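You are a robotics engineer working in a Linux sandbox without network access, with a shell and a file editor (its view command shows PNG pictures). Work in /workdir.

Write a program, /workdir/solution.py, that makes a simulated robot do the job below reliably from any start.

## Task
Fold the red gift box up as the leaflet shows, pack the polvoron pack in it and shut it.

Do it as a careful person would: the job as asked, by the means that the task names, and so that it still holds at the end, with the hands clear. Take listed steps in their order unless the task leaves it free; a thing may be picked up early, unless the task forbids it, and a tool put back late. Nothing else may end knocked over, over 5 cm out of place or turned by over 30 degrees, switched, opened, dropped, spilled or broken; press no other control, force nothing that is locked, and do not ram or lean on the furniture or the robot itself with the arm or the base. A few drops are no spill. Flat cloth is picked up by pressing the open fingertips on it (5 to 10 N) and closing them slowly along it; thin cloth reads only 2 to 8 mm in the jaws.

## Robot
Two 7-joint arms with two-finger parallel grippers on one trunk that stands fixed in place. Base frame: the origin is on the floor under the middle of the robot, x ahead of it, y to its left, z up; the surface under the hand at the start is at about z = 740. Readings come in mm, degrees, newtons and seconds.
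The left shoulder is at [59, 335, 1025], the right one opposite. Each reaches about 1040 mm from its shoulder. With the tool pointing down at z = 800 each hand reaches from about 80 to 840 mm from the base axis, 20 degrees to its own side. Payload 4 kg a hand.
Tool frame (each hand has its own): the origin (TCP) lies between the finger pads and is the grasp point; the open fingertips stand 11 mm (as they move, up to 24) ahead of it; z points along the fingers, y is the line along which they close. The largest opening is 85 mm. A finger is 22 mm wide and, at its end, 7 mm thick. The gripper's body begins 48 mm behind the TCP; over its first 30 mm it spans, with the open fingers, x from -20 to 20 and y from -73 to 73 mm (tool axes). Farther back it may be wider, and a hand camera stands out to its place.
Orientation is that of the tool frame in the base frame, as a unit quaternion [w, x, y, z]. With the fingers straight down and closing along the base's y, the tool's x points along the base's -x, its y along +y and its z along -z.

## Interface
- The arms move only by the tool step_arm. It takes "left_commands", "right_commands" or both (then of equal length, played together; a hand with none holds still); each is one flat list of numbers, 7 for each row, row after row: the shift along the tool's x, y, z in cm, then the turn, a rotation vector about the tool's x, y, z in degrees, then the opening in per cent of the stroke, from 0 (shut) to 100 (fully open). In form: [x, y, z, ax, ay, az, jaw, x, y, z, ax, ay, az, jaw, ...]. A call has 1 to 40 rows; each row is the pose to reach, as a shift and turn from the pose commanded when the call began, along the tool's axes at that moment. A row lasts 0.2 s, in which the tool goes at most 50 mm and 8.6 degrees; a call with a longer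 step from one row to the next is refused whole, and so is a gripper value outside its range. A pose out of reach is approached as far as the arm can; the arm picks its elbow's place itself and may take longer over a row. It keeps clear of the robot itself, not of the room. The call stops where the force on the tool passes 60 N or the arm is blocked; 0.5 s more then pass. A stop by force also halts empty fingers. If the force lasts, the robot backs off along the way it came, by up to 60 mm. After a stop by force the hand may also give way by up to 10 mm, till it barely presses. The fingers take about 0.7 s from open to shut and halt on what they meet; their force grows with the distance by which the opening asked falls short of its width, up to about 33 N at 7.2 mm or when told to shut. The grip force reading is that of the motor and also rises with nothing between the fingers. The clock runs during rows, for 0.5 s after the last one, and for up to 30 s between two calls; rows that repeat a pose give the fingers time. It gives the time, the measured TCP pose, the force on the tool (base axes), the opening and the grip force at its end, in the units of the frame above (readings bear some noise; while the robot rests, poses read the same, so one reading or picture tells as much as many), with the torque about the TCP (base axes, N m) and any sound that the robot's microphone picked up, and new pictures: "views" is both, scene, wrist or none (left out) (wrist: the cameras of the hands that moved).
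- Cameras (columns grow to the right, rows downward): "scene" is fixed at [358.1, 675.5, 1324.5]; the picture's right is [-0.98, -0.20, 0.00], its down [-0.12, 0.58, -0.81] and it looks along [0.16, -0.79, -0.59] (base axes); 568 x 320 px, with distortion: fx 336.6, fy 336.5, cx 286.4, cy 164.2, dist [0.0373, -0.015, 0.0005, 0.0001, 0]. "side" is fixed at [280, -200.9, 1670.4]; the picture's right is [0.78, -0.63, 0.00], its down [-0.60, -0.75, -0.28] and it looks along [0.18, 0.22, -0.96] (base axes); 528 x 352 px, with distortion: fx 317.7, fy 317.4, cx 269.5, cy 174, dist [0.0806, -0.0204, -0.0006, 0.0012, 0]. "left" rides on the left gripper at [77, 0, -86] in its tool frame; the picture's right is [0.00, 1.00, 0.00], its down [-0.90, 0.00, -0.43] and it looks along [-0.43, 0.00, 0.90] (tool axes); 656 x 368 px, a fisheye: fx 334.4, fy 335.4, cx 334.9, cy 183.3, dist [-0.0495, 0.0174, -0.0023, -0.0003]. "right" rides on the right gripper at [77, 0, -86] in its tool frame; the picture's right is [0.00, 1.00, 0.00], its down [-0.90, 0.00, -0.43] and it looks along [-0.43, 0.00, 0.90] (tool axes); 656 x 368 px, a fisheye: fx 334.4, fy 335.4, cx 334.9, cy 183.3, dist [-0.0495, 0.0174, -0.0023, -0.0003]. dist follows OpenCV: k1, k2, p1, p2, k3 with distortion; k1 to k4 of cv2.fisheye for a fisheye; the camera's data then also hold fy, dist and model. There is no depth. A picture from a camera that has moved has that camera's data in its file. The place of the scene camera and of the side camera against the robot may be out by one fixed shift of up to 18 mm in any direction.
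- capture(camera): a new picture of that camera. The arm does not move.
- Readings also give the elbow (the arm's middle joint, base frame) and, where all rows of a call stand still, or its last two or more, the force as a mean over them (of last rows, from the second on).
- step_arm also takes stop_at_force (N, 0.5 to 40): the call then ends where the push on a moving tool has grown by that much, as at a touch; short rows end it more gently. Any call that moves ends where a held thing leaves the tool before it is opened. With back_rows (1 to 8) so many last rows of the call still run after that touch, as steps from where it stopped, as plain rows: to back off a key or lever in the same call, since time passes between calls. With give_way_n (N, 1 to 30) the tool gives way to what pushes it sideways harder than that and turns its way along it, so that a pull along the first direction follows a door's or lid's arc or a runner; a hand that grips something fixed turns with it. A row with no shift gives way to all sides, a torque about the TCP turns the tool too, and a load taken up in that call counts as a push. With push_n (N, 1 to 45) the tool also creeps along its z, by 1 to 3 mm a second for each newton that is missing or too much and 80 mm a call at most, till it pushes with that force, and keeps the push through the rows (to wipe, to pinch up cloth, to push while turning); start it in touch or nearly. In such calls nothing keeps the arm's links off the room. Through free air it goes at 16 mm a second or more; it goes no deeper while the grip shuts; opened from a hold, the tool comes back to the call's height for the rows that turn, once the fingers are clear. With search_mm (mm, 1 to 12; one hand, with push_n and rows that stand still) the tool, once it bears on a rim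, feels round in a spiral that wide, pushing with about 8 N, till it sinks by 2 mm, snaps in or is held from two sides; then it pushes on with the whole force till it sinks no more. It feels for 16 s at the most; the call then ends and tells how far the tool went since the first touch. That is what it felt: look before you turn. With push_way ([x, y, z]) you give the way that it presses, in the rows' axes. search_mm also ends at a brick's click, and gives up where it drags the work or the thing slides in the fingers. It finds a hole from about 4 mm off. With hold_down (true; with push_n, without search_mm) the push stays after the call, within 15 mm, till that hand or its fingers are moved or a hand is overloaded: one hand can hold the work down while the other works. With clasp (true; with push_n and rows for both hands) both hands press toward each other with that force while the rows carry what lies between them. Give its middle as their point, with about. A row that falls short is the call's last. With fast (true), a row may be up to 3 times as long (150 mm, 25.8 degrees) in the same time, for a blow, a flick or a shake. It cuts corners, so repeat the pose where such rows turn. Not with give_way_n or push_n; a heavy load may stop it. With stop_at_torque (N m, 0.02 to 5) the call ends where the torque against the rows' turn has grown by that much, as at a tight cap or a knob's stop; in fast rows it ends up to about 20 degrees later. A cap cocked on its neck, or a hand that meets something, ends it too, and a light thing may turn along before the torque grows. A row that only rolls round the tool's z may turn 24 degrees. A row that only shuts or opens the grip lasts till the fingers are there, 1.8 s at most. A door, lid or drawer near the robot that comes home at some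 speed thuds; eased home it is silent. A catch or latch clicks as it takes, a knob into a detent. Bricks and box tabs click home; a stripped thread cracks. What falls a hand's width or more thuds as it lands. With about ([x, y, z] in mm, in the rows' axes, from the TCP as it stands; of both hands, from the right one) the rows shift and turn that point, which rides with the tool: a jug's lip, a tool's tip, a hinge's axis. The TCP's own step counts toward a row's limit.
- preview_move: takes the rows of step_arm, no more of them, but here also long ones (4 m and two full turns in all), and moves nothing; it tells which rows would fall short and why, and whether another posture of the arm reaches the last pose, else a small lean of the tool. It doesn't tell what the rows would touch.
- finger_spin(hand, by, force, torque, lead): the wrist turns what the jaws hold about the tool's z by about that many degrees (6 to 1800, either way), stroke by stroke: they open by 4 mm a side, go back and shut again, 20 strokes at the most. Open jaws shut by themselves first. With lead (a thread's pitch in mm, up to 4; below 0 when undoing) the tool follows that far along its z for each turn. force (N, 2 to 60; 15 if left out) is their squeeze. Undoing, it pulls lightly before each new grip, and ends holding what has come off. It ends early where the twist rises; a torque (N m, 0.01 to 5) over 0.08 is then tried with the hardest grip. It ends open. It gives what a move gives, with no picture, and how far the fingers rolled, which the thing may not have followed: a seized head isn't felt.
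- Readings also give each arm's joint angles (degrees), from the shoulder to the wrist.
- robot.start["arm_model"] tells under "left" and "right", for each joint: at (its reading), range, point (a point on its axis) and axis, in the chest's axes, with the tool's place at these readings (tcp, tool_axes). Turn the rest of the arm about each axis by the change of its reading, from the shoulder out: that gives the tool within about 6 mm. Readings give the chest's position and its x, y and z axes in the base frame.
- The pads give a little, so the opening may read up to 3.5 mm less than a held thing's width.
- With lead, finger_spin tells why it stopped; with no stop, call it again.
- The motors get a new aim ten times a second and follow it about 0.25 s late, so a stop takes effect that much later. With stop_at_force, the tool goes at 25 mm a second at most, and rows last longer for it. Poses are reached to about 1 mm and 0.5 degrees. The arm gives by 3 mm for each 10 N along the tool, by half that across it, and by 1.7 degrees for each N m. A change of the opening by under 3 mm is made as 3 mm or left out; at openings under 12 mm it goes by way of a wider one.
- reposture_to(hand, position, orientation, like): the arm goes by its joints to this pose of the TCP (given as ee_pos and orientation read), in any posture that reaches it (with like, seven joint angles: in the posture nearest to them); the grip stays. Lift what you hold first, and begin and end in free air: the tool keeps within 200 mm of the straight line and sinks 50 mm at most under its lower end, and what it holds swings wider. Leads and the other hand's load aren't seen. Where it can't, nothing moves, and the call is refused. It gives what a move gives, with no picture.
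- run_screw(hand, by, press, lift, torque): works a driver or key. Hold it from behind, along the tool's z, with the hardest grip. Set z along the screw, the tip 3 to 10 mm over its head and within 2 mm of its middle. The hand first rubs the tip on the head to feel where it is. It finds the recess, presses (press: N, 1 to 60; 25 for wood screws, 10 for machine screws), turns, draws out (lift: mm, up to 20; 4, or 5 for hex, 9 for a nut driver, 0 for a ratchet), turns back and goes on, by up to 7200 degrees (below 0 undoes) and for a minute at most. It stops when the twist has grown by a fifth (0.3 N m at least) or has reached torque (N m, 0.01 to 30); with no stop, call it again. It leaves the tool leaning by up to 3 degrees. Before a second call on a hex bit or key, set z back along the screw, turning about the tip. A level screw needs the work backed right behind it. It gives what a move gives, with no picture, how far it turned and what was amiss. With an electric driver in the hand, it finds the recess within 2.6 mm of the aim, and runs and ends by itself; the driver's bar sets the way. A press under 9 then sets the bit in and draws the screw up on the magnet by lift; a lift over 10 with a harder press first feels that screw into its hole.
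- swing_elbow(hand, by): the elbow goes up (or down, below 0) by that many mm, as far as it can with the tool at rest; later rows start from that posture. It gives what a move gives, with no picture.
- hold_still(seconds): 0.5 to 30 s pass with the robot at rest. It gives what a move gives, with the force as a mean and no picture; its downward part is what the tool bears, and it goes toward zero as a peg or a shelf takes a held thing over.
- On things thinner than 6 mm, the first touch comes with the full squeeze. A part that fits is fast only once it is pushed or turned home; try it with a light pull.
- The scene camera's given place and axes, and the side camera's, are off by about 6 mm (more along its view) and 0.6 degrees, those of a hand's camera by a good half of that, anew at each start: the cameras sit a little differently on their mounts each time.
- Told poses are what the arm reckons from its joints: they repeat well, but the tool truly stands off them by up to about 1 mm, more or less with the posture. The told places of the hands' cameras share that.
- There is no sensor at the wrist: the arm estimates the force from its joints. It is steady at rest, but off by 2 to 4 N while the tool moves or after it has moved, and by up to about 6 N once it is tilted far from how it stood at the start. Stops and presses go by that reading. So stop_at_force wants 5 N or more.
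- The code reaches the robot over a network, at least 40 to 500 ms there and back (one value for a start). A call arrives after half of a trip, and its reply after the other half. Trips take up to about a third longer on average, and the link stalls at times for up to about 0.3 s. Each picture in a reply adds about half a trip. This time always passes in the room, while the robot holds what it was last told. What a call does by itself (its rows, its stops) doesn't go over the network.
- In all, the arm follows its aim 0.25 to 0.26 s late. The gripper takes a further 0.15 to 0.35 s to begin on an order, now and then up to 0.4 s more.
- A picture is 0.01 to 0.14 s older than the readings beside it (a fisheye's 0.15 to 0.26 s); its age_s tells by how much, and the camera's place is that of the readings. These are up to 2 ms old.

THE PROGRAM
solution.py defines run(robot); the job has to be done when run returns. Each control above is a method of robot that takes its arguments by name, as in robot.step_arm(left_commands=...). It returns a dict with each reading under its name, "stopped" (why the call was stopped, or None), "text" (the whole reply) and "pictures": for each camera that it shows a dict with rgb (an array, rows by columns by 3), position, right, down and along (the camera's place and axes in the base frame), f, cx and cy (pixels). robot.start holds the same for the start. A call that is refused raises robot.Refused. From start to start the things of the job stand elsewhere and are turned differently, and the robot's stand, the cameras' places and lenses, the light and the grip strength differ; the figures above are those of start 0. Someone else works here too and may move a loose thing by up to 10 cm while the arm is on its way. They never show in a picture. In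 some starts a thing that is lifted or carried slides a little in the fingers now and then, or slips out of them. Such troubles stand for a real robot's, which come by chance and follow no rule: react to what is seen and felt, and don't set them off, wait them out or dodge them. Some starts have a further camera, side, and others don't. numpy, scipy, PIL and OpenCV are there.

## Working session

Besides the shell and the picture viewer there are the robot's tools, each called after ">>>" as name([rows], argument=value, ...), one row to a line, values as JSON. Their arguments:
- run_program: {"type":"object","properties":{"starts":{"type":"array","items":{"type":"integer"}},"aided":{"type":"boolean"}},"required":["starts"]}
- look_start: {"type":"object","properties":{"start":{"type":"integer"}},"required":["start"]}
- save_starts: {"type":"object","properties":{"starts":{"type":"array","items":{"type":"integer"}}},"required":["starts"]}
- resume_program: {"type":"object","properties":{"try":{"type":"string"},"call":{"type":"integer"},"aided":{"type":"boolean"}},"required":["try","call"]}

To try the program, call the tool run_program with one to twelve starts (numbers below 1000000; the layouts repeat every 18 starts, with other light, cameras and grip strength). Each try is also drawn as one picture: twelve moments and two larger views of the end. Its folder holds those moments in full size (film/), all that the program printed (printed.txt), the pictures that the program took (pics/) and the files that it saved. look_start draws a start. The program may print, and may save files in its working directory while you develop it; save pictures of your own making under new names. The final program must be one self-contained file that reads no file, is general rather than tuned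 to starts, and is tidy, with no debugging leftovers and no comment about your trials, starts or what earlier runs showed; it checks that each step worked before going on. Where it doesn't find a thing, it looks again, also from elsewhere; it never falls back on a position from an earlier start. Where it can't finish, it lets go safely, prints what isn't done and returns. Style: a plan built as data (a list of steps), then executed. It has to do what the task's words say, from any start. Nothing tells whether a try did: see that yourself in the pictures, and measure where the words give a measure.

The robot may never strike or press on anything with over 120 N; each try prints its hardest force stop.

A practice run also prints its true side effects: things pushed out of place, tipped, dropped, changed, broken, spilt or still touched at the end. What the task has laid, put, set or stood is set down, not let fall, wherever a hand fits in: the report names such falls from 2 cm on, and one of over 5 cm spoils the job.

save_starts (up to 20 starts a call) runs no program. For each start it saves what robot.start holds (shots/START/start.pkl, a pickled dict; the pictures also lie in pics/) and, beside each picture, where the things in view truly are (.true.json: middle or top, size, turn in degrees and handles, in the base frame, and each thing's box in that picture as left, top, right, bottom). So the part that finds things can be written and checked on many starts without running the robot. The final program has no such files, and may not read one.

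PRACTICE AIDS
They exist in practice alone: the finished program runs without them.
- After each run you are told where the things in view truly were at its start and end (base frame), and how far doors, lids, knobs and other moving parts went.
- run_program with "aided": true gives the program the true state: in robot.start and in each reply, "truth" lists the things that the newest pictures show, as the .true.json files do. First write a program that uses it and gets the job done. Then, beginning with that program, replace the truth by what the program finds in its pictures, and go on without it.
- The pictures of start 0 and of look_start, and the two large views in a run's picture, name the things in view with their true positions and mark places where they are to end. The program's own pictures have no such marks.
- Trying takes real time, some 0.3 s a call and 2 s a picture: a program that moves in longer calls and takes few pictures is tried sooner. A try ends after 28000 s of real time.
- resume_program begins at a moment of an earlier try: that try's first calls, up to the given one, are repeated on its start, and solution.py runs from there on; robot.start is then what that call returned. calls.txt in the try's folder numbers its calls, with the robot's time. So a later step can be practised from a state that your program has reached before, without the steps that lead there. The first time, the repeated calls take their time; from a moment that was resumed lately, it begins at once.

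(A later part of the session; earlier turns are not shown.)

```bash
cd /workdir && cat src/d_job.py src/f_plan.py
```

```text
# ---------------------------------------------------------------- what the robot knows

TABLE = 740.0
POSE = {"x": 20.0, "y": 20.0, "yaw": 5.0}   # how far the box may shift unnoticed during a step
POSTURES = {"left": (-22, 21, -42, 92, 15, 73, -25),    # six joint angles, and the camera's
            "right": (5, 33, -48, 76, 25, 82, 55)}      # azimuth when the seventh is zero


class Job:
    """The arms, and what has been seen of the box and the pack."""

    def __init__(self, robot):
        self.robot, self.arms = robot, Arms(robot)
        self.known = {**dict.fromkeys([*POSE, *FOLDS, *SEATS], 0.0), "z": TABLE}
        self.loose = {**SEATS, "z": 8.0}   # values that each fit still has to find
        self.pack = None
        self.clicked = set()
        self.attempt = 0

    def __getitem__(self, name):
        return self.known[name]

    def frame(self, x, y, yaw=0.0):
        return Frame(np.array([x, y, self["z"]]), yaw)

    @property
    def box(self):
        return self.frame(self["x"], self["y"], self["yaw"])

    @property
    def headroom(self):
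        """A height at which fingertips pass over everything."""
        return max(80.0, rims(self.known)[0][:, 2].max() - self["z"] + 35)

    def together(self, ways, frame=None, **options):
        frame = frame or self.box
        self.arms.follow({hand: [frame.state(hand, tip) for tip in tips] for hand, tips in ways.items()},
                         **options)

    def move(self, hand, *tips, **options):
        self.together({hand: tips}, **options)

    def rise(self, hands=HANDS):
        top = self["z"] + self.headroom
        ways = {hand: [np.r_[state[:2], top, state[3:]]]
                for hand, state in self.arms.state.items() if hand in hands and state[2] < top - 1}
        if ways:
            self.arms.follow(ways, hold=0)

    def roll(self, goals):
        """Turns the wrists on the spot to the azimuths of the goal states."""
        ways = {hand: [np.r_[self.arms.state[hand][:3], goal[3], self.arms.state[hand][4:]]]
                for hand, goal in goals.items() if abs(goal[3] - self.arms.state[hand][3]) > 30}
        if ways:
            self.arms.follow(ways, swing=20, hold=0)

    def square_elbow(self, hand, state):
        """Takes the arm to a state with its elbow up and a little out, clear of the other arm."""
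        *posture, heading = POSTURES[hand]
        posture = [*posture, SIDES[hand] * (state[3] - heading)]
        swung = abs(self.arms.reading[hand + "_joint angles"][2] - posture[2]) > 20
        if swung or np.abs(state - self.arms.state[hand]).max() > 1:
            self.arms.reposture(hand, state, posture)

    def ready(self, tips, frame=None):
        """Turns the hands at their lookouts as the tips need them."""
        self.roll({hand: (frame or self.box).state(hand, tip) for hand, tip in tips.items()})
        for hand in tips:
            self.square_elbow(hand, self.arms.state[hand])

    def approach(self, tips, frame=None):
        """From the lookouts over everything, and then down, to the tips."""
        self.ready(tips, frame)
        self.together({hand: [tip.above(self.headroom), tip] for hand, tip in tips.items()}, frame)

    def capture(self, hands=HANDS):
        return [View(hand, self.robot.capture(camera=hand)["pictures"][hand]) for hand in hands]

    def views_from(self, x, y, azimuth, height=260, apart=150):
        """Pictures from two lookouts on either side of a place."""
        self.rise()
        goals = {hand: self.frame(x, y).state(hand, Tip((0, -side * apart, height), azimuth))
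                 for hand, side in SIDES.items()}
        self.arms.follow({hand: [np.r_[goal[:3], self.arms.state[hand][3], goal[4:]]]
                          for hand, goal in goals.items()}, hold=0)
        self.roll(goals)
        self.arms.follow({hand: [goal] for hand, goal in goals.items()}, hold=1)
        return self.capture()

    def look(self, *outcomes):
        """Finds the box anew; `outcomes` are fold angles that the last step may have left."""
        facing = abs(wrap(self["yaw"], -90) + 90) < 45 and self["front"] > 45
        x, y = np.clip(self["x"], 360, 440), np.clip(self["y"], 0, 150)
        lookouts = [(x + 60, y + 30, 0), (x - 10, y, 180)]
        views = []
        for lookout in lookouts[::-1] if facing else lookouts:
            views += self.views_from(*lookout)
            if self.locate(views, outcomes):
                return views
        raise Trouble("the box can't be made out")

    def locate(self, views, outcomes=(), reach=(150, 150)):
        """Fits the box to the views, searching within `reach` if it isn't where it was."""
        guesses = [{**self.known, **outcome} for outcome in (*outcomes, {})]
        changing = {name: 20.0 for outcome in outcomes for name in outcome}
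        spread = {**POSE, **dict.fromkeys(FOLDS, 1.5), **changing, **self.loose}
        best = explain(views, guesses, spread, changing)
        if not best.is_good:
            frames = [search(views, guess, card_marks(guess), self.box.origin[:2], reach, 20).frame
                      for guess in guesses]
            guesses = [{**guess, "x": frame.origin[0], "y": frame.origin[1], "yaw": frame.yaw}
                       for guess, frame in zip(guesses, frames)]
            best = explain(views, guesses, spread, changing)
        if not best.is_good and self["front"] > 45:
            changing.update(dict.fromkeys(("back", "lid", "front"), 10.0))
            best = explain(views, guesses, {**spread, **changing}, changing)
        if best.is_good:
            self.known = best.values
        return best.is_good

    def spot_pack(self, views, centre, reach):
        match = search(views, self.known, pack_print(), centre, reach, 12)
        self.pack = match.frame if match.quality > 0.5 else None
        return self.pack is not None

    def withdraw(self):
        """Opens the jaws a little and draws the hands back along their fingers, then up."""
        for hand, state in self.arms.state.items():
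            if state[2] < self["z"] + self.headroom:
                loose = np.r_[state[:6], min(85, max(state[6], self.arms.width(hand)) + 14)]
                back = loose - np.r_[70 * tool_axes(*state[3:6])[:, 2], 0, 0, 0, 0]
                for way in (loose, back):
                    with suppress(Trouble):
                        self.arms.follow({hand: [way]}, step=15, hold=2)
        with suppress(Trouble):
            self.rise()


# ---------------------------------------------------------------- the plan

class Step(NamedTuple):
    """`act` works on the box at `place`. A look then tells which of the `outcomes` (fold angles)
    came about, and the step counts once the folds have their `least` angles and `check` holds."""
    goal: str
    act: Callable
    place: tuple = None
    outcomes: tuple = None
    least: dict = {}
    check: Callable = None

    def is_done(self, job):
        return (all(job[name] >= angle for name, angle in self.least.items())
                and (self.check is None or self.check(job)))


def ears(wall, angle):
    return {f"{side} {wall} ear": angle for side in SIDES}


def end_wall(side, *angles):
    return dict(zip((f"{side} outer", f"{side} top", f"{side} inner"), angles))


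ENDS = ("right", "left")
PLAN = [
    Step("take a stand", take_stand),
    Step("find the box and the pack", survey),
    Step("feel the table", feel_table, outcomes=()),
    Step("put the pack aside", park_pack, check=is_parked),
    Step("calibrate the cameras", calibrate, ACROSS),
    Step("lift the tuck's edge", lift_tuck, ACROSS, ({"tuck": 18},), {"tuck": 9}),
    Step("lift the front wall's edge", lift_front, ACROSS, ({"front": 18},), {"front": 9}),
    Step("raise the front wall", raise_front, ACROSS, ({"front": 86, **ears("front", -33)},), {"front": 78}),
    Step("raise the back wall", raise_back, ACROSS,
         ({"back": 88, "lid": -30, "tuck": 8, **ears("back", -40)},), {"back": 78}),
    *(Step(f"lift the {side} end's edge", partial(lift_end, side=side), FACING,
           ({f"{side} inner": 18},), {f"{side} inner": 9}) for side in ENDS),
    *(Step(f"fold the {side} ears in", partial(fold_ears, side=side), FACING,
           (end_ears(side, 88),), end_ears(side, 70)) for side in ENDS),
    *(Step(f"raise and lock the {side} end", partial(lock_end, side=side), FACING,
           (end_wall(side, 90, 90, 90), end_wall(side, 53, 40, 55)),
           {f"{side} outer": 84}, lambda job, side=side: side in job.clicked) for side in ENDS),
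    Step("put the pack into the box", pack_box, FACING, (), check=is_packed),
    *(Step(f"fold the {side} wing in", partial(fold_wing, side=side), FACING,
           ({f"{side} wing": 91, "lid": -15},), {f"{side} wing": 80}) for side in ENDS),
    Step("shut the lid", shut_lid, FACING, ({"lid": 89, "tuck": 90}, {"lid": 30, "tuck": 55}), {"lid": 85}),
]
ATTEMPTS = 3


def carry_out(job, step):
    """Tries a step until it is seen to be done."""
    if step.check is not None and step.is_done(job):
        return True
    for job.attempt in range(ATTEMPTS):
        acted = False
        try:
            if step.place is not None:
                bring(job, step.place)
            step.act(job)
            acted = True
        except Trouble as trouble:
            print(f"Trouble while trying to {step.goal}: {trouble}")
            job.withdraw()
        if step.outcomes is None and acted:
            if step.is_done(job):
                return True
            continue
        try:
            job.look(*step.outcomes or ())
        except Trouble as trouble:
            print(f"Trouble while checking: {trouble}")
            continue
        if (acted or step.least) and step.is_done(job):
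            return True
    return False


def run(robot):
    job = Job(robot)
    for number, step in enumerate(PLAN):
        if not carry_out(job, step):
            job.withdraw()
            print("Not done:", "; ".join(left.goal for left in PLAN[number:]))
            return
    print("The box is folded, packed and shut.")
```

```bash
cd /workdir && cat src/e_steps.py
```

```text
# ---------------------------------------------------------------- finding and arranging things

ACROSS = (405.0, 25.0, 0.0)      # the box's place for raising the long walls: lid to the left
FACING = (405.0, 130.0, -90.0)   # its place for the rest: front wall toward the robot
PARKING = (450.0, -300.0, 0.0)   # where the pack waits
SHOULDERS = {"left": (59, 335, 1025), "right": (59, -335, 1025)}


def take_stand(job):
    for hand, side in SIDES.items():
        tip = Tip((440, 80 - 220 * side, 290), 0, opening=job.arms.state[hand][6])
        job.square_elbow(hand, job.frame(0, 0).state(hand, tip))


def survey(job):
    """Looks over the table, from further places while the box or the pack is missing."""
    views, found = job.views_from(440, 80, 0, 290, 220), False
    for lookout in ((400, 80, 180, 290, 220), (440, -40, 0, 300, 260), (420, 200, 180, 300, 280)):
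        views = views[-4:] + job.views_from(*lookout)
        job.known.update(x=450, y=100)
        found = job.locate(views, reach=(200, 400))
        if job.spot_pack(views, (450, 0), (220, 500)) and found:
            return
    raise Trouble("the pack isn't to be seen" if found else "the box isn't to be seen")


def feel_table(job):
    """Touches the box's floor for the table's height."""
    hand = "left" if job["y"] > -50 else "right"
    tip = Tip((0, 0, 25), -job["yaw"])
    job.approach({hand: tip})
    job.move(hand, tip.moved(0, 0, -40), step=2, stop_at_force=8)
    felt = job.arms.state[hand][2] - CARD
    if not job.arms.reading["stopped"] or abs(felt - job["z"]) > 15:
        raise Trouble("the box's floor wasn't felt")
    job.known["z"] = TABLE if abs(felt - TABLE) < 2 else felt   # the arm's reading is no finer
    job.loose = SEATS


def calibrate(job):
    """Finds how the cameras sit on the hands, from several views of the flat blank."""
    x, y = job["x"], job["y"] + 45
    views = []
    for lookout in ((x + 70, y, 0, 210), (x, y, 0, 120, 130), (x, y, 180, 120, 130), (x - 70, y, 180, 210)):
        views += job.views_from(*lookout)
    result = fit(views, job.known, {**POSE, **SEATS})
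    if result.outline < 0.85:
        raise Trouble("the views of the blank disagree")
    job.known, job.loose = result.values, {}


def is_at(frame, place, within=15.0, turned=5.0):
    return np.hypot(*(frame.origin[:2] - place[:2])) < within and abs(wrap(frame.yaw - place[2])) < turned


def handier(hand, tips, frame):
    """Of several equal ways to hold the hand, the one that leaves its wrist most room to turn."""
    return min(tips, key=lambda tip: abs(frame.state(hand, tip)[3] - ROLL_MIDDLE[hand]))


def carry(job, tips, frames, **options):
    """Takes the hands along with a frame that passes through `frames`."""
    ways = {hand: [frame.state(hand, tip) for frame in frames] for hand, tip in tips.items()}
    for hand, way in ways.items():
        for before, state in zip([job.arms.state[hand]] + way, way):
            state[3] = wrap(state[3], before[3])
    job.arms.follow(ways, swing=6, **options)


def slide_blank(job, place):
    """Shifts the blank and turns it part of the way, a fingertip in each of two opposite notches."""
    middle = np.array([0, 45, 0])
    start = job.box.origin + turn(EZ, job["yaw"]) @ middle
    goal = job.frame(*place).origin + turn(EZ, place[2]) @ middle
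    swing = wrap(place[2] - job["yaw"])
    swing /= abs(swing) // 72 + 1
    if np.linalg.norm(goal - start) > 60 and abs(swing) > 20:
        swing = 0
    stations = [(start + (goal - start) * k, job["yaw"]) for k in (0, 0.5)]
    stations += [(goal, job["yaw"] + swing * k) for k in np.linspace(0, 1, 8)]
    frames = [Frame(at - turn(EZ, yaw) @ middle, yaw) for at, yaw in stations]

    def notches(corner, gap, height):
        at = np.multiply(corner, (142 + gap, 62 + gap))
        return {hand: handier(hand, [Tip((*(side * at), height), a) for a in (90, -90)], frames[4])
                for hand, side in SIDES.items()}

    def room(corner):
        """How far the wrists stay from the ends of their reach and from crossing, less the way that
        fingertips go forward where the table's edge may be."""
        wrists = {hand: np.array([frame.state(hand, tip)[:3] for frame in frames]) + (0, 0, 333)
                  for hand, tip in notches(corner, 0, 0).items()}
        spans = np.concatenate([np.linalg.norm(wrists[hand] - SHOULDERS[hand], axis=1) for hand in HANDS])
        apart = (wrists["left"] - wrists["right"])[:, 1].min()
        forward = sum(np.diff(np.minimum(wrist[:, 0], 345)).clip(0).sum() for wrist in wrists.values())
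        return min(spans.min() - 245, 725 - spans.max(), apart / 2, 20) - forward / 6

    corner = max(((1, 1), (1, -1), (-1, 1), (-1, -1)), key=room)
    job.approach(notches(corner, 9, 70))
    job.together({hand: [tip] for hand, tip in notches(corner, 9, 8).items()})
    job.together({hand: [notches(corner, gap, -2)[hand] for gap in (9, 2)] for hand in HANDS}, step=4)
    carry(job, notches(corner, 2, -2), frames, step=10, stop_at_force=20)
    job.known.update(x=frames[-1].origin[0], y=frames[-1].origin[1], yaw=frames[-1].yaw)


def front_grip(job, reach, opening, azimuth=0):
    """Fingers astride the front wall, their tips `reach` from its hinge."""
    at = np.array([-25, -51, CARD / 2]) + upright(180 - job["front"]) * reach
    return Tip(at, azimuth, 90 - job["front"], -90, opening)


def slide_box(job, place):
    """Takes the box by its front wall and slides it to the place."""
    start, goal = job.box, job.frame(*place)
    swing = np.clip(wrap(goal.yaw - start.yaw), -100, 100)
    frames = [Frame(start.origin + (goal.origin - start.origin) * k, start.yaw + swing * k)
              for k in np.linspace(0, 1, 9)]
    azimuth = handier("right", [front_grip(job, 0, 0, a) for a in (0, 180)], frames[4]).azimuth
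    job.approach({"right": front_grip(job, 70, 26, azimuth)})
    job.move("right", front_grip(job, 28, 26, azimuth), step=15)
    job.move("right", front_grip(job, 28, 0, azimuth), hold=3)
    carry(job, {"right": front_grip(job, 28, 0, azimuth)}, frames, step=20)
    job.known.update(x=goal.origin[0], y=goal.origin[1], yaw=frames[-1].yaw)
    job.move("right", front_grip(job, 28, 22, azimuth), hold=2)
    job.move("right", front_grip(job, 75, 22, azimuth), step=20)


def bring(job, place):
    """Slides the box until it is seen to lie at the place."""
    for _ in range(5):
        if is_at(job.box, place):
            return
        (slide_box if job["front"] > 60 else slide_blank)(job, place)
        job.look()
    raise Trouble("the box doesn't follow the hands")


# ---------------------------------------------------------------- the pack

def pack_grip(job, hand, height, opening, frame):
    return handier(hand, [Tip((0, 0, height), a, opening=opening) for a in (0, 180)], frame)


def find_pack(job):
    """Looks for the pack where it was, then over the whole table."""
    for lookout in ((400, -100, 180, 290, 200), (440, -60, 0, 290, 220), (420, 200, 180, 300, 250)):
        if job.spot_pack(job.views_from(*lookout), (450, 0), (220, 500)):
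            return
    raise Trouble("the pack isn't to be seen")


def move_pack(job, goal, clearance):
    """Picks the pack up and sets it down in the goal frame, lifted by `clearance` on the way."""
    if job.pack is None:
        find_pack(job)
    hand = "right" if job.pack.origin[1] < 200 else "left"
    job.approach({hand: pack_grip(job, hand, 110, 80, job.pack)}, job.pack)
    for _ in range(4):
        before = job.pack
        if not job.spot_pack(job.capture([hand]), before.origin[:2], (130, 130)):
            raise Trouble("the pack isn't where it was")
        low = job.arms.state[hand][2] < job["z"] + 70
        if low and is_at(job.pack, (*before.origin[:2], before.yaw), 5, 5):
            break
        job.move(hand, pack_grip(job, hand, 60, 80, job.pack), frame=job.pack, hold=2)
    else:
        raise Trouble("the pack doesn't lie still")
    start, job.pack = job.pack, None
    job.move(hand, pack_grip(job, hand, 11, 80, start), frame=start, step=12)
    job.move(hand, pack_grip(job, hand, 11, PACK_WIDTH - 3, start), frame=start, hold=3)
    if job.arms.width(hand) < PACK_WIDTH - 2:
        raise Trouble("the jaws missed the pack")
    held = [pack_grip(job, hand, 11 + clearance, PACK_WIDTH - 3, frame) for frame in (start, goal)]
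    job.move(hand, held[0], frame=start, step=15, carrying=True)
    job.move(hand, held[1], frame=goal, step=25, swing=6, carrying=True)
    job.move(hand, held[1].moved(0, 0, 12 - clearance), frame=goal, step=15, hold=0, carrying=True)
    job.move(hand, held[1].moved(0, 0, -clearance), frame=goal, step=4)
    job.move(hand, pack_grip(job, hand, 11, 62, goal), frame=goal, hold=3)
    job.move(hand, pack_grip(job, hand, 25, 62, goal), pack_grip(job, hand, 110, 62, goal), frame=goal, step=15, hold=2)
    job.spot_pack(job.capture([hand]), goal.origin[:2], (60, 60))


def park_pack(job):
    move_pack(job, job.frame(*PARKING), 14)


def is_parked(job):
    return job.pack is not None and job.pack.origin[1] + 68 * abs(sin(job.pack.yaw)) < -265


def pack_box(job):
    move_pack(job, Frame(job.box.origin + CARD * EZ, job["yaw"]), 75)


def is_packed(job):
    if job.pack is None:
        return False
    x, y, _ = turn(EZ, -job["yaw"]) @ (job.pack.origin - job.box.origin)
    return abs(x) < 9 and abs(y) < 14 and abs(sin(job.pack.yaw - job["yaw"])) < 0.15


# ---------------------------------------------------------------- the long walls

def end_ears(side, angle):
    return {f"{side} {wall} ear": angle for wall in ("front", "back")}


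def hands_at(side):
    """The hand on that side of the box, and the other."""
    return (side, "left" if side == "right" else "right")


def pry(job, hand, edge, inward, length):
    """Sets shut fingertips against the edge of a flat flap and lifts it by friction."""
    def tip(depth, height, lean=0.0):
        return Tip(np.r_[edge, height] + level(inward) * depth, inward, lean, inward + 180, spot=(11, 0))

    radius = length - 7
    job.move(hand, tip(-7, 20), tip(-7, 4), tip(-7, 1), tip(-7, -2))
    job.move(hand, tip(7, -2), step=3)
    job.move(hand, *(tip(length - radius * cos(a), radius * sin(a) - 1.5, a / 2) for a in range(5, 51, 5)), step=4)
    job.move(hand, tip(-15, 35, 25), step=15)


def lift_tuck(job):
    hold = Tip((0, 150, 25), 90, 35, -90, 85)
    job.approach({"left": Tip((0, 255, 60), -90), "right": hold.moved(0, -20, 35)})
    job.move("right", hold)
    job.move("right", hold.moved(0, 0, -31), step=6)
    pry(job, "left", (0, 248), -90, 45)
    job.move("right", hold.moved(0, -10, 15), step=15)


FLOOR_HOLD = Tip((-25, -5, 20), -90, 35, 90, 85)   # the left hand's open fingertips, over the floor


def lift_front(job):
    job.approach({"left": FLOOR_HOLD.moved(0, 15, 40), "right": Tip((-25, -120, 60), 90)})
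    job.move("left", FLOOR_HOLD)
    job.move("left", FLOOR_HOLD.moved(0, 0, -21), step=6)
    pry(job, "right", (-25, -102), 90, 51)
    job.move("left", FLOOR_HOLD, step=15)


def raise_front(job):
    """Folds the front wall nearly flat onto the floor, so that it springs back to upright."""
    def sweep(angle):
        tip = Tip((0, 0, 0), 0, np.interp(angle, (60, 140), (50, 35)), -90)
        x, y, _ = tip.axes.T
        push = upright(90 - angle)
        at = (-25, -51, CARD / 2) + upright(180 - angle) * 42 - push * (7 * abs(y @ push) + CARD / 2)
        return tip._replace(at=at).above(1 + 7 * abs(y[2]))

    under = Tip((-25, -99, 6.5), 0, 50, -90)
    job.approach({"left": FLOOR_HOLD.moved(0, 15, 40), "right": under.moved(0, -25, 55)})
    job.together({"left": [FLOOR_HOLD], "right": [under.moved(0, -21, 24)]})
    job.move("left", FLOOR_HOLD.moved(0, 0, -21), step=6)
    job.move("right", under.moved(0, -16, 0), under, *map(sweep, range(20, 141, 10)), step=10)
    job.move("left", FLOOR_HOLD.moved(0, 10, -5), FLOOR_HOLD.moved(0, 35, -5), FLOOR_HOLD.moved(0, 35, -18), step=10)
    job.move("right", sweep(150), sweep(182 + 5 * job.attempt), step=6)
    job.move("right", *map(sweep, range(150, 69, -10)), step=12)
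    job.together({"left": [FLOOR_HOLD.moved(0, 45, 20)], "right": [sweep(70).moved(0, -20, 30)]}, step=20)


def raise_back(job):
    """Takes the lid and, by it, folds the back wall far over, so that it springs back to upright."""
    def lid(wall, slope, opening=0, reach=75):
        at = (0, 51, CARD / 2) + upright(wall) * 52.2 + upright(slope) * reach
        return Tip(at, 0, 90 - slope, 90, opening)

    def scoop(y, z, lean=55):
        return Tip((0, y, z), 0, lean, 90, 50, (0, -25))

    flat = job["back"] < 30
    rest = job["back"], job["back"] + job["lid"]
    job.approach({"left": scoop(270, 60) if flat else lid(*rest, 50, 170), "right": front_grip(job, 70, 30)})
    job.move("right", front_grip(job, 25, 30), step=20)
    job.move("right", front_grip(job, 25, 0), hold=3)
    if flat:
        job.move("left", scoop(265, 30), scoop(262, 7), scoop(235, 7), scoop(232, 25), scoop(222, 55, 60),
                 scoop(171, 41, 64), step=10)
        job.move("left", Tip((0, 171, 42), 0, 64, 90), hold=4)
        job.move("left", lid(45, 45), lid(80, 65), step=12, hold=0)
    else:
        job.move("left", lid(*rest, 50), step=15)
        job.move("left", lid(*rest), hold=4)
    if job.arms.width("left") < 0.5:
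        raise Trouble("the jaws missed the lid")
    job.move("left", lid(110, 80), lid(125, 85), step=12)
    job.move("right", front_grip(job, 25, 70), hold=2)
    job.move("right", front_grip(job, 90, 70), Tip((0, -270, 150), 0, 25, -90, 30))
    job.move("left", lid(150, 95), lid(165, 102), lid(180, 110), step=10)
    job.move("left", lid(190, 114), step=10)
    with suppress(Trouble):   # a stop by force only means that the wall can go no further
        job.move("left", lid(198 + 4 * job.attempt, 117), step=5)
    job.move("left", lid(150, 95), lid(125, 82), lid(105, 72), lid(86, 58, 0, 72), step=12)
    job.move("left", lid(86, 58, 30, 72), hold=3)
    job.move("left", lid(86, 58, 30, 165))


# ---------------------------------------------------------------- the ends

def lift_end(job, side):
    hand, other = hands_at(side)
    s, outward = SIDES[side], 90 - 90 * SIDES[side]
    hold = Tip((s * 112, -22, 15), -90, 30, outward + 180)
    job.approach({other: hold.moved(-s * 25, 0, 80), hand: Tip((s * 225, -22, 80), outward + 180, 15, outward)})
    job.move(other, hold)
    job.move(other, hold.moved(0, 0, -24), step=6)
    pry(job, hand, (s * 198, -22), outward + 180, 53)
    job.together({other: [hold.moved(-s * 40, 0, 85)], hand: [Tip((s * 230, -22, 90), outward + 180, 25, outward)]})


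def floor_hold(side, height):
    """The other hand's shut fingertips over the floor, leaning away from the end that is worked on."""
    away = 90 + 90 * SIDES[side]
    return Tip((-SIDES[side] * 20, -12, height), away, 20, away, spot=(11, 0))


def hold_floor(job, side, working_tip):
    hand, other = hands_at(side)
    job.approach({other: floor_hold(side, 90), hand: working_tip})
    job.move(other, floor_hold(side, 10))
    job.move(other, floor_hold(side, -6), step=6)


def fold_ears(job, side):
    """Sweeps both ears of an end far inward, so that they spring back to square."""
    hand, other = hands_at(side)
    s = SIDES[side]

    def sweep(wall, angle, gap=0.0):
        f = 1 if wall == "back" else -1
        up, inward = upright(90 - f * (90 - job[wall])), upright(90 + f * job[wall])
        at = (s * 88.4, f * 51, CARD / 2) + up * 12
        at = at + (s * EX * cos(angle) + inward * sin(angle)) * np.interp(angle, (0, 90, 150), (38, 31, 39))
        lean = np.interp(angle, (0, 50), (53, 42)) if wall == "back" else 42
        away = np.interp(angle, (120, 170), (12, 20) if wall == "back" else (0, -10))
        tip = Tip(at, -90, lean, 90 - 90 * s - s * away)
        return tip.touching(inward * cos(angle) - s * EX * sin(angle), gap).above(np.interp(angle, (0, 50), (16, 9)))

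    hold_floor(job, side, sweep("front", -48, 6).moved(s * 45, 0, 60))
    for wall, f in (("front", -1), ("back", 1)):
        start, end = sweep(wall, -48, 6), sweep(wall, 75)
        job.move(hand, start.moved(s * 45, f * 10, 60), start.moved(s * 30, f * 12, 0), start)
        job.move(hand, *(sweep(wall, a) for a in (*range(-30, 151, 15), 168)), step=10)
        job.move(hand, *(sweep(wall, a) for a in range(150, 74, -15)), end.moved(s * 40, 0, 10),
                 end.moved(s * 70, 0, 60), step=20)
    job.move(other, floor_hold(side, 90), step=20)


def lock_end(job, side):
    """Rolls an end's outer wall, top and inner wall over the ears and presses its tab home."""
    hand, other = hands_at(side)
    s, outward = SIDES[side], 90 - 90 * SIDES[side]

    def ray(angle):
        return np.array([s * cos(angle), 0, sin(angle)])

    def outer(x, z, lean, opening):
        """The outer finger's tip at x, z."""
        return Tip((s * x, 0, z), -90, lean, outward, opening, (0, -s * opening / 2))

    def behind(wall, bend, reach, lean, opening, finger=1):
        """A finger's tip (1: the inner one) under the inner wall, which is bent against the outer."""
        tip = Tip((0, 0, 0), -90, lean, outward, opening, (0, finger * s * (opening / 2 + 3.5)))
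        push = ray(wall + bend + 90)
        at = (s * 90.8, 0, CARD / 2) + 52 * ray(wall) + 4.7 * ray(wall + bend / 2) + reach * ray(wall + bend)
        return tip._replace(at=at - push * (CARD / 2 + 3.5 * abs(tip.axes[:, 1] @ push)))

    def astride(z, opening, x=88.4):
        return Tip((s * x, 0, z), -90, opening=opening)

    # Pinching the far ears and drawing them down holds the box, and both long walls upright.
    job.approach({other: astride(70, 36, -90), hand: outer(215, 100, 45, 0)})
    job.move(other, astride(17, 36, -90), step=15)
    job.move(other, astride(17, 0, -89), hold=3)
    if job.arms.width(other) < 0.5:
        raise Trouble("the jaws missed the far ears")
    job.move(other, astride(6 if other in job.clicked else -4, 0, -89), step=6)
    if job[f"{side} outer"] < 12:
        job.move(hand, outer(225, 45, 50, 30), outer(210, 6.5, 50, 30))
        job.move(hand, outer(184, 6.5, 50, 30), behind(8, 22, 27, 50, 30, -1), behind(25, 32, 27, 50, 30, -1),
                 behind(42, 42, 27, 45, 30, -1), step=10)
        job.move(hand, behind(25, 25, 30, 50, 30, -1), outer(185, 25, 50, 30), outer(215, 35, 50, 30), step=15)
    # The crease beside the outer wall has to give before the next one, so it is ironed first.
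    if job[f"{side} outer"] < 35:
        job.move(hand, outer(215, 35, 50, 0), outer(215, 22, 50, 0), step=20)
        job.move(hand, behind(10, 15, 36, 50, 0), behind(25, 30, 36, 50, 0), behind(45, 35, 30, 50, 0),
                 behind(70, 30, 20, 48, 0), behind(89, 35, 14, 40, 0), outer(87, 62, 15, 0), step=10)
    else:
        job.move(hand, outer(180, 25, 45, 0), step=20)
        job.move(hand, outer(130, 22, 45, 0), outer(104, 42, 35, 0), outer(97, 53, 25, 0), outer(92, 55, 15, 0), step=10)
    job.move(hand, outer(86, 49, -5, 0), step=6, hold=2)
    job.move(hand, outer(88, 62, 10, 0), outer(115, 70, 30, 0), outer(150, 45, 45, 44), step=15)
    job.move(hand, behind(60, 62, 35, 45, 45), behind(72, 70, 33, 42, 48), outer(93, 42, 35, 44),
             outer(92.5, 42, 18, 37), outer(92.5, 38, 0, 31), step=10)
    job.move(other, astride(0, 24, -85), astride(-8, 24, -85), step=6, hold=3)   # the walls may give again
    job.arms.sounds.clear()
    job.move(hand, outer(92.5, 24, 0, 25), outer(92.5, 11, 0, 25), step=6, hold=2)
    job.move(hand, outer(92.5, 12, 0, 18), astride(16, 0), step=6, hold=4)
    job.move(hand, astride(-9, 0), step=4, hold=3)
    job.move(hand, astride(12, 30), step=6, hold=3)
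    job.move(hand, astride(100, 30), step=20)
    job.move(other, astride(10, 30, -88), astride(90, 30, -88), step=20)
    if job.arms.heard("click"):
        job.clicked.add(side)
        job.known.update(end_ears(side, 90), front=90, back=90)


# ---------------------------------------------------------------- the lid

LID_HINGE = np.array([0, 51, 53.0])


def lid_grip(hand, slope, opening, back=0.0):
    """Fingers astride the tuck and the lid, which stands at `slope`; the hand leans to its own side."""
    s = SIDES[hand]
    body = upright(slope) * cos(15) + s * EX * sin(15)
    return Tip.along(LID_HINGE + upright(slope) * 82 - s * 22 * EX + body * back, body, -s * EX, opening)


def take_lid(job, hand):
    """Pinches the lid from above and returns its slope."""
    slope = max(job["back"] + job["lid"], 58 if hand == "left" else 80)
    job.approach({hand: lid_grip(hand, slope + 10, 55, 80).moved(0, -20, 20)})
    job.move(hand, lid_grip(hand, slope, 55, 75), lid_grip(hand, slope, 55))
    job.move(hand, lid_grip(hand, slope, 0), hold=3)
    if job.arms.width(hand) < 0.5:
        raise Trouble("the jaws missed the lid")
    return slope


def fold_wing(job, side):
    """Holds the lid upright and sweeps a wing flat onto it, so that it springs back to square."""
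    hand, other = hands_at(side)
    s, slope = SIDES[side], 84 if side == "right" else 80
    up, inward = upright(slope), upright(slope + 90)

    def sweep(angle, gap=0.0):
        tilt = np.interp(angle, (60, 170), (0, 25))
        body = (up + s * EX) / np.sqrt(2) * cos(tilt) + inward * sin(tilt)
        at = LID_HINGE + s * 82.4 * EX + up * 66 + (s * EX * cos(angle) + inward * sin(angle)) * 32
        return Tip.along(at, body, inward).touching(inward * cos(angle) - s * EX * sin(angle), gap)

    start, end = sweep(0, 10), sweep(75)
    job.approach({hand: start.moved(s * 70, 0, 30)})
    take_lid(job, other)
    job.move(other, lid_grip(other, slope, 0), step=12)
    job.move(hand, start.moved(s * 40, 0, 0), start)
    job.move(hand, *map(sweep, range(0, 181, 15)), step=10)
    job.move(hand, *map(sweep, range(165, 74, -15)), end.moved(s * 50, 0, 10), end.moved(s * 100, 0, 50), step=20)
    job.move(other, lid_grip(other, slope, 40), hold=3)
    job.move(other, lid_grip(other, slope, 40, 85))


def shut_lid(job):
    """The left hand holds the lid half shut while the right bends the tuck in; then both press."""
    def clamp(lean, back=0.0):
        """One open finger behind the back wall, the other on the lid."""
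        return Tip((0, 52 + back, 44), 0, lean, 90, 68, (0, -34))

    def bend(edge, angle):
        """The side of the shut fingers against the tuck's edge."""
        body, push = EX * sin(35) + upright(90 - angle) * cos(35), upright(180 - angle)
        return Tip.along(edge - body * 14 + push * 11, body, push)

    def tuck_edge(slope, angle):
        return LID_HINGE + upright(slope) * 99.6 + upright(slope + angle) * 45

    job.ready({"left": clamp(47)})
    slope = take_lid(job, "right")
    job.move("right", *(lid_grip("right", a, 0) for a in np.linspace(slope, 142, 5)[1:]), step=12)
    job.move("left", clamp(47, 50).moved(-150, 0, 130), clamp(47, 45).moved(0, 0, 25), clamp(47, 12))
    job.move("left", clamp(47), step=4)
    job.move("right", lid_grip("right", 139, 85), hold=3)
    job.move("right", lid_grip("right", 125, 85)._replace(at=lid_grip("right", 139, 85).at + upright(122) * 85))
    start = bend(tuck_edge(139, 13) + upright(143) * 15, 30)
    job.move("right", start.moved(0, -30, 50), start)
    job.move("right", bend(tuck_edge(139, 13), 30), bend(tuck_edge(140, 30), 29), bend(tuck_edge(141, 50), 25),
             bend(tuck_edge(141, 70), 17), bend(tuck_edge(141, 90), 8), bend(np.array([0, -42, 73]), 0), step=5)
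    job.together({"left": [clamp(32)], "right": [bend(np.array([0, -44.5, 71]), -6)]}, swing=3)
    job.move("left", clamp(26), swing=3)
    job.move("right", bend(np.array([0, -70, 75]), -6))
    job.move("left", clamp(13), swing=3)
    press = Tip((10, -32, 80), -90, 35, 0)
    job.move("right", press.moved(0, -38, 20), press)
    job.move("right", press.moved(0, 0, -26), step=5)
    job.together({"left": [clamp(20, 10).moved(0, 0, 10), clamp(25, 30).moved(-50, 0, 100)],
                  "right": [press.moved(30, 0, 40)]})
```

```bash
cd /workdir && cat mk.py dev.py mv.py rl.py dry2.py
```

```text
# mk.py final | mk.py [RUNDIR STEP] [stop=N] [watch=fn,fn]
import sys,glob,pickle
src=''.join(open(f).read() for f in sorted(glob.glob('/workdir/src/*.py')))
a=[x for x in sys.argv[1:] if '=' not in x]; o=dict(x.split('=') for x in sys.argv[1:] if '=' in x)
if a==['final']: open('/workdir/solution.py','w').write(src); sys.exit()
res=None
if a:
    d=sorted(glob.glob(f'/workdir/runs/{a[0]}*'))[0]; res=pickle.load(open(d+'/saves.pkl','rb'))[int(a[1])]; print('resume',d.split('/')[-1],'call',res['n'])
    if 'step' in o: res['step']=int(o['step'])
open('/workdir/solution.py','w').write(src+f"\nRES={res!r}\nSTOP={o.get('stop')}\nWATCH={o['watch'].split(',') if 'watch' in o else None}\nSPLIT={o.get('split',0)}\nSIDE={o.get('side',0)}\nTRIES={o.get('tries',3)}\nCAMS={o.get('cams','side').split(',')}\n"+open('/workdir/dev.py').read())


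# ======== dev hook (not part of the final file)
import pickle,time,sys
np.set_printoptions(suppress=True,precision=1,linewidth=220)
NAMES={'left outer wall':'left outer','left wall top':'left top','left inner wall':'left inner','right outer wall':'right outer','right wall top':'right top','right inner wall':'right inner','front wall':'front','back wall':'back','tuck flap':'tuck','left lid wing':'left wing','right lid wing':'right wing'}
TRACE=[]
def short(n): return ''.join(w[0] for w in n.split()).upper() if ' ' in n else n[:2]
class Spy:
    def __init__(s,r): s.r=r; s.start=r.start; s.Refused=r.Refused; s.n=RES['n'] if RES else 0; s.T={}; s.pics=[]; s.log=open('moves.txt','w'); s.clock=0; s.job=None; s.P=None
    def __getattr__(s,name):
        def f(**k):
            try: r=getattr(s.r,name)(**k)
            except s.Refused as e: print('REFUSED',name,e); raise
            s.n+=1; s.clock=r.get('clock',s.clock)
            if name!='capture': s.T={}
            for t in r.get('truth') or []:
                n=t['name']
                if n=='red gift box': s.T.update(x=t['centre'][0],y=t['centre'][1],yaw=t['yaw'],tilt=t['tilt'])
                elif n=='polvoron pack': s.T['pack']=(*t['centre'],t['yaw'],t['tilt'])
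                elif 'now' in t: s.T[NAMES.get(n[13:],n[13:])]=t['now']
            if name=='capture': s.pics.append(r['pictures'][k['camera']])
            else:
                j=s.job; fr=sys._getframe(1)
                while fr.f_code.co_name in('follow','move','together','reposture','carry'): fr=fr.f_back
                out=f"{s.n} t{s.clock:.0f} {fr.f_code.co_name}:{fr.f_lineno}"
                for h in HANDS:
                    if h+'_commands' in k or k.get('hand')==h:
                        w,*xyz=r[h+'_orientation']; A=Rotation.from_quat([*xyz,w]).as_matrix(); B=turn(EZ,-j['yaw'])
                        p=B@(r[h+'_ee_pos']+A[:,2]*tip_ahead(max(0,r[h+'_width']))-j.box.origin)
                        out+=f" {h[0].upper()}{p} F{np.round(B@np.array(r.get(h+'_mean force',r[h+'_contact_force']))).astype(int)} w{r[h+'_width']:.1f} g{r[h+'_grasp_force']:.0f} j{np.round(r[h+'_joint angles']).astype(int)}"
                extra=' '.join(l for l in r['text'].split('\n') if not l.startswith(('left_','right_','chest','clock','stopped','left joints','right joints')))
                s.log.write(out+' '+(r['stopped'] or '')+' '+extra+'\n'); s.log.flush()
                if (r['stopped'] and 'stop_at_force' not in k) or 'out of reach' in extra: print('  !',out,(r['stopped'] or '')[:90],extra[:200])
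                if WATCH and fr.f_code.co_name in WATCH and getattr(s.r,'real',True):
                    for cam in CAMS:
                        try: s.capture(camera=cam)
                        except Exception: pass
                    s.log.write('      '+tline(s.T)+'\n'); TRACE.append((s.n,fr.f_lineno,dict(s.T),{k:v for k,v in r.items() if k.startswith(HANDS)},dict(j.known))); pickle.dump(TRACE,open('trace.pkl','wb'))
            return r
        return f
def tline(T): return ' '.join(f'{short(k)}={v:.0f}' for k,v in T.items() if k in FOLDS and abs(v)>.9)+' box '+' '.join(f"{T[k]:.0f}" for k in('x','y','yaw','tilt') if k in T)
_locate=Job.locate; _spot=Job.spot_pack; _carry=carry_out; _fit=fit; LOOKS=[]; LAST=[None]
def fit(*a,**k): LAST[0]=_fit(*a,**k); LAST.append(LAST[0]); return LAST[0]
def locate(job,views,outcomes=(),**k):
    if SIDE:
        for cam in ('side','scene')[:SIDE]:
            try: job.robot.capture(camera=cam)
            except Exception: pass
    before=dict(job.known); ok=_locate(job,views,outcomes,**k); T=job.robot.T
    r=next((f for f in LAST[1:] if f.values is job.known),LAST[0]); del LAST[1:]
    ch={n for o in outcomes for n in o}
    print(f"  look n{job.robot.n} ok={ok} sh{r.outline:.2f}/{r.area:.2f} box {job['x']:.0f},{job['y']:.0f},{job['yaw']:.0f}",('err '+str(np.array([job['x']-T['x'],job['y']-T['y'],wrap(job['yaw']-T['yaw'])]))) if 'x' in T else '',
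      ' '.join(f"{short(n)}={job[n]:.0f}"+(f"({T[n]:.0f})" if n in T else '') for n in FOLDS if n in ch or abs(job[n]-T.get(n,job[n]))>(2.5 if n in('front','back') else 6)))
    LOOKS.append(dict(n=job.robot.n,views=[(v.hand,v.picture) for v in views],outcomes=outcomes,before=before,after=dict(job.known),truth=dict(T),loose=job.loose)); pickle.dump(LOOKS[-1],open(f'look{job.robot.n:03d}.pkl','wb')); LOOKS.clear()
    return ok
def spot(job,views,*a,**k):
    ok=_spot(job,views,*a,**k); T=job.robot.T
    print('  pack',(np.r_[job.pack.origin[:2],job.pack.yaw] if ok else None),T.get('pack')); return ok
_move=Job.move
def move(job,hand,*tips,**k):
    if SPLIT and sys._getframe(1).f_code.co_name in WATCH:
        for t in tips: _move(job,hand,t,**k)
    else: _move(job,hand,*tips,**k)
Job.move=move
Job.locate=locate; Job.spot_pack=spot
def run(robot):
    spy=Spy(robot); job=spy.job=Job(spy); first=0; saves={}
    global ATTEMPTS
    ATTEMPTS=TRIES
    if RES:
        first=RES['step']; job.known=RES['known']; job.loose=RES['loose']; job.clicked=set(RES['clicked'])
        job.pack=RES['pack'] and Frame(np.array(RES['pack'][0]),RES['pack'][1]); job.arms.state={h:np.array(v) for h,v in RES['state'].items()}
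    for number,step in list(enumerate(PLAN))[first:STOP]:
        saves[number]=dict(step=number,n=spy.n,known={k:float(v) for k,v in job.known.items()},loose=job.loose,clicked=list(job.clicked),pack=job.pack and (job.pack.origin.tolist(),float(job.pack.yaw)),state={h:v.tolist() for h,v in job.arms.state.items()})
        pickle.dump(saves,open('saves.pkl','wb')); print(f'#{number} {step.goal} n{spy.n} t{spy.clock:.0f}'); spy.log.write(f'#{number} {step.goal}\n')
        if not carry_out(job,step): job.withdraw(); print('NOT DONE',step.goal); return
    print('DONE',spy.clock)
#!/usr/bin/env python3
# mv.py [run] [from] [to] [keys]: short move log
import sys,glob,re
a=sys.argv[1:]+['']*4
d=sorted(glob.glob(f'/workdir/runs/{a[0]}*'))[-1]; lo=int(a[1] or 0); hi=int(a[2] or 99); keys=a[3].split(',') if a[3] else None; on=False; out=''
for l in open(d+'/moves.txt'):
    l=l.rstrip()
    if l[0]=='#': on=lo<=int(l[1:].split()[0])<hi
    if not on or re.search('views_from|roll:|rise:|square_elbow',l): continue
    if l[0]==' ':
        T=dict(x.split('=') for x in l.split(' box')[0].split()); out+='  | '+' '.join(f'{k}={T[k]}' for k in (keys or sorted(T)) if k in T)+' b'+l.split(' box')[1]
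    else: out+='\n'+re.sub(r' +',' ',re.sub(r' j\[[^]]*\]|stops so far.*| t\d+| [a-z_]+(?=:\d)','',l)).replace('[ ','[')[:190]
print(out)
# rl.py RUN:N ... : redo saved looks offline
import glob,pickle,sys,time
for f in sorted(glob.glob('/workdir/src/*.py')): exec(open(f).read())
np.set_printoptions(suppress=True,precision=1,linewidth=200)
def short(n): return ''.join(w[0] for w in n.split()).upper() if ' ' in n else n[:2]
_e=explain; LAST=[]
def explain(*a): LAST.append(_e(*a)); return LAST[-1]
def one(f):
    L=pickle.load(open(f,'rb')); j=Job.__new__(Job); j.known=dict(L['before']); j.loose=L['loose']; T=L['truth']; t=time.time(); LAST.clear()
    ok=j.locate([View(*v) for v in L['views']],L['outcomes'],**({'reach':(200,400)} if L['n']<15 else {})); K=LAST[-1].values
    return f"{f[14:]} {ok} stages{len(LAST)} {LAST[-1].outline:.2f}/{LAST[-1].area:.2f} {time.time()-t:.0f}s err {np.array([K['x']-T['x'],K['y']-T['y'],wrap(K['yaw']-T['yaw'])]) if 'x' in T else ''} "+' '.join(f"{short(n)}={K[n]:.0f}({T[n]:.0f})" for n in FOLDS if n in T and abs(K[n]-T[n])>7)
if __name__=='__main__':
    from multiprocessing import Pool
    fs=[]
    for a in sys.argv[1:]:
        r,n=(a.split(':')+['*'])[:2]; fs+=sorted(glob.glob(f'/workdir/runs/{r}/look{n}.pkl'))
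    cv2.setNumThreads(1)
    with Pool() as p:
        for l in p.imap(one,fs): print(l,flush=True)
# kinematic dry run of the plan with perfect sight; reports reach problems
import pickle,sys,glob,json
for f in sorted(glob.glob('/workdir/src/*.py')): exec(compile(open(f).read(),f,'exec'))
def dry(n,verbose):
    st=pickle.load(open(f'/workdir/shots/{n}/start.pkl','rb')); warn={}
    T={t['name']:t for c in('side','scene') for t in json.load(open(f'/workdir/shots/{n}/pics/000_{c}.true.json'))['things']}
    class F:
        Refused=KeyError
        def __init__(s): s.start=dict(st); s.d=dict(st); s.n=0
        def rep(s,stopped=None): s.n+=1; return {**s.d,'text':'heard: click','stopped':stopped}
        def reposture_to(s,hand,position,orientation,like): s.d[hand+'_ee_pos']=position; s.d[hand+'_orientation']=orientation; return s.rep()
        def step_arm(s,**k):
            fr=sys._getframe(1); names=[]
            while fr: 
                if 'e_steps' in fr.f_code.co_filename: names.append(f'{fr.f_code.co_name}:{fr.f_lineno}')
                fr=fr.f_back
            for h in HANDS:
                c=k.get(h+'_commands')
                if not c: continue
                c=np.array(c).reshape(-1,7); assert len(c)<=40
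                if 'stop_at_force' in k: c=c[:12]; 
                q=s.d[h+'_orientation']; R=Rotation.from_quat([*q[1:],q[0]]); p=np.zeros(3); r=Rotation.identity()
                for x in c:
                    r2=Rotation.from_rotvec(x[3:6],degrees=True); d=(r.inv()*r2).as_rotvec(degrees=True)
                    assert np.linalg.norm(x[:3]-p)<=5.0001,('shift',h,x,names); assert np.linalg.norm(d)<=8.6 or (np.hypot(d[0],d[1])<.01 and abs(d[2])<=24),('turn',h,d,names)
                    p=x[:3]; r=r2
                    P=np.array(s.d[h+'_ee_pos'])+R.apply(p*10); z=(R*r).apply([0,0,1.]); W=P-309.5*z; S=np.array(SHOULDERS[h]); D=np.linalg.norm(W-S); u=(W-S)/D
                    a=(420**2-314**2+D*D)/(2*D); up=EZ-u*u[2]; up/=np.linalg.norm(up); E=S+u*a+up*np.sqrt(max(0,420**2-a*a)); j6=np.degrees(np.arccos(np.clip((W-E)@z/314,-1,1)))
                    if D<265 or D>700 or j6>108: warn[(tuple(names),h)]=f"   {names} {h} D {D:.0f} j6 {j6:.0f} W {W.round()}"
                s.d[h+'_ee_pos']=list(np.array(s.d[h+'_ee_pos'])+R.apply(p*10)); q=(R*r).as_quat(); s.d[h+'_orientation']=[q[3],*q[:3]]; s.d[h+'_width']=max(c[-1,6]*.85,1.5)+(3 if abs(c[-1,6]*.85-49)<.1 else 0)
            s.d['clock']+=.2*len(k.get('left_commands') or k['right_commands'])/7+.8
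            return s.rep('touch' if 'stop_at_force' in k else None)
    b,p=T['red gift box'],T['polvoron pack']; first=[1]
    def locate(job,views,outcomes=(),reach=None):
        if reach: job.known.update(x=b['centre'][0],y=b['centre'][1],yaw=b['yaw'])
        if outcomes: job.known.update(outcomes[0])
        return True
    def spot(job,views,centre,reach):
        job.pack=job.frame(*p['centre'][:2],p['yaw']) if reach[1]>300 else job.frame(*centre,(job.pack.yaw if job.pack else 0 if centre[1]<-200 else -90)); return True
    Job.locate=locate; Job.spot_pack=spot; Job.capture=lambda *a:[]
    globals()['fit']=lambda v,g,s:Fit(g,{},1.)
    f=F(); run(f); print(n,b['centre'][:2],b['yaw'],'calls',f.n,round(f.d['clock']),'s')
    for k,w in warn.items():
        if k not in seen or 'slide_blank' in w or 'park' in w: print(w)
        seen.add(k)
seen=set()
for n in (sys.argv[1:] or range(18)): dry(n,1)
```

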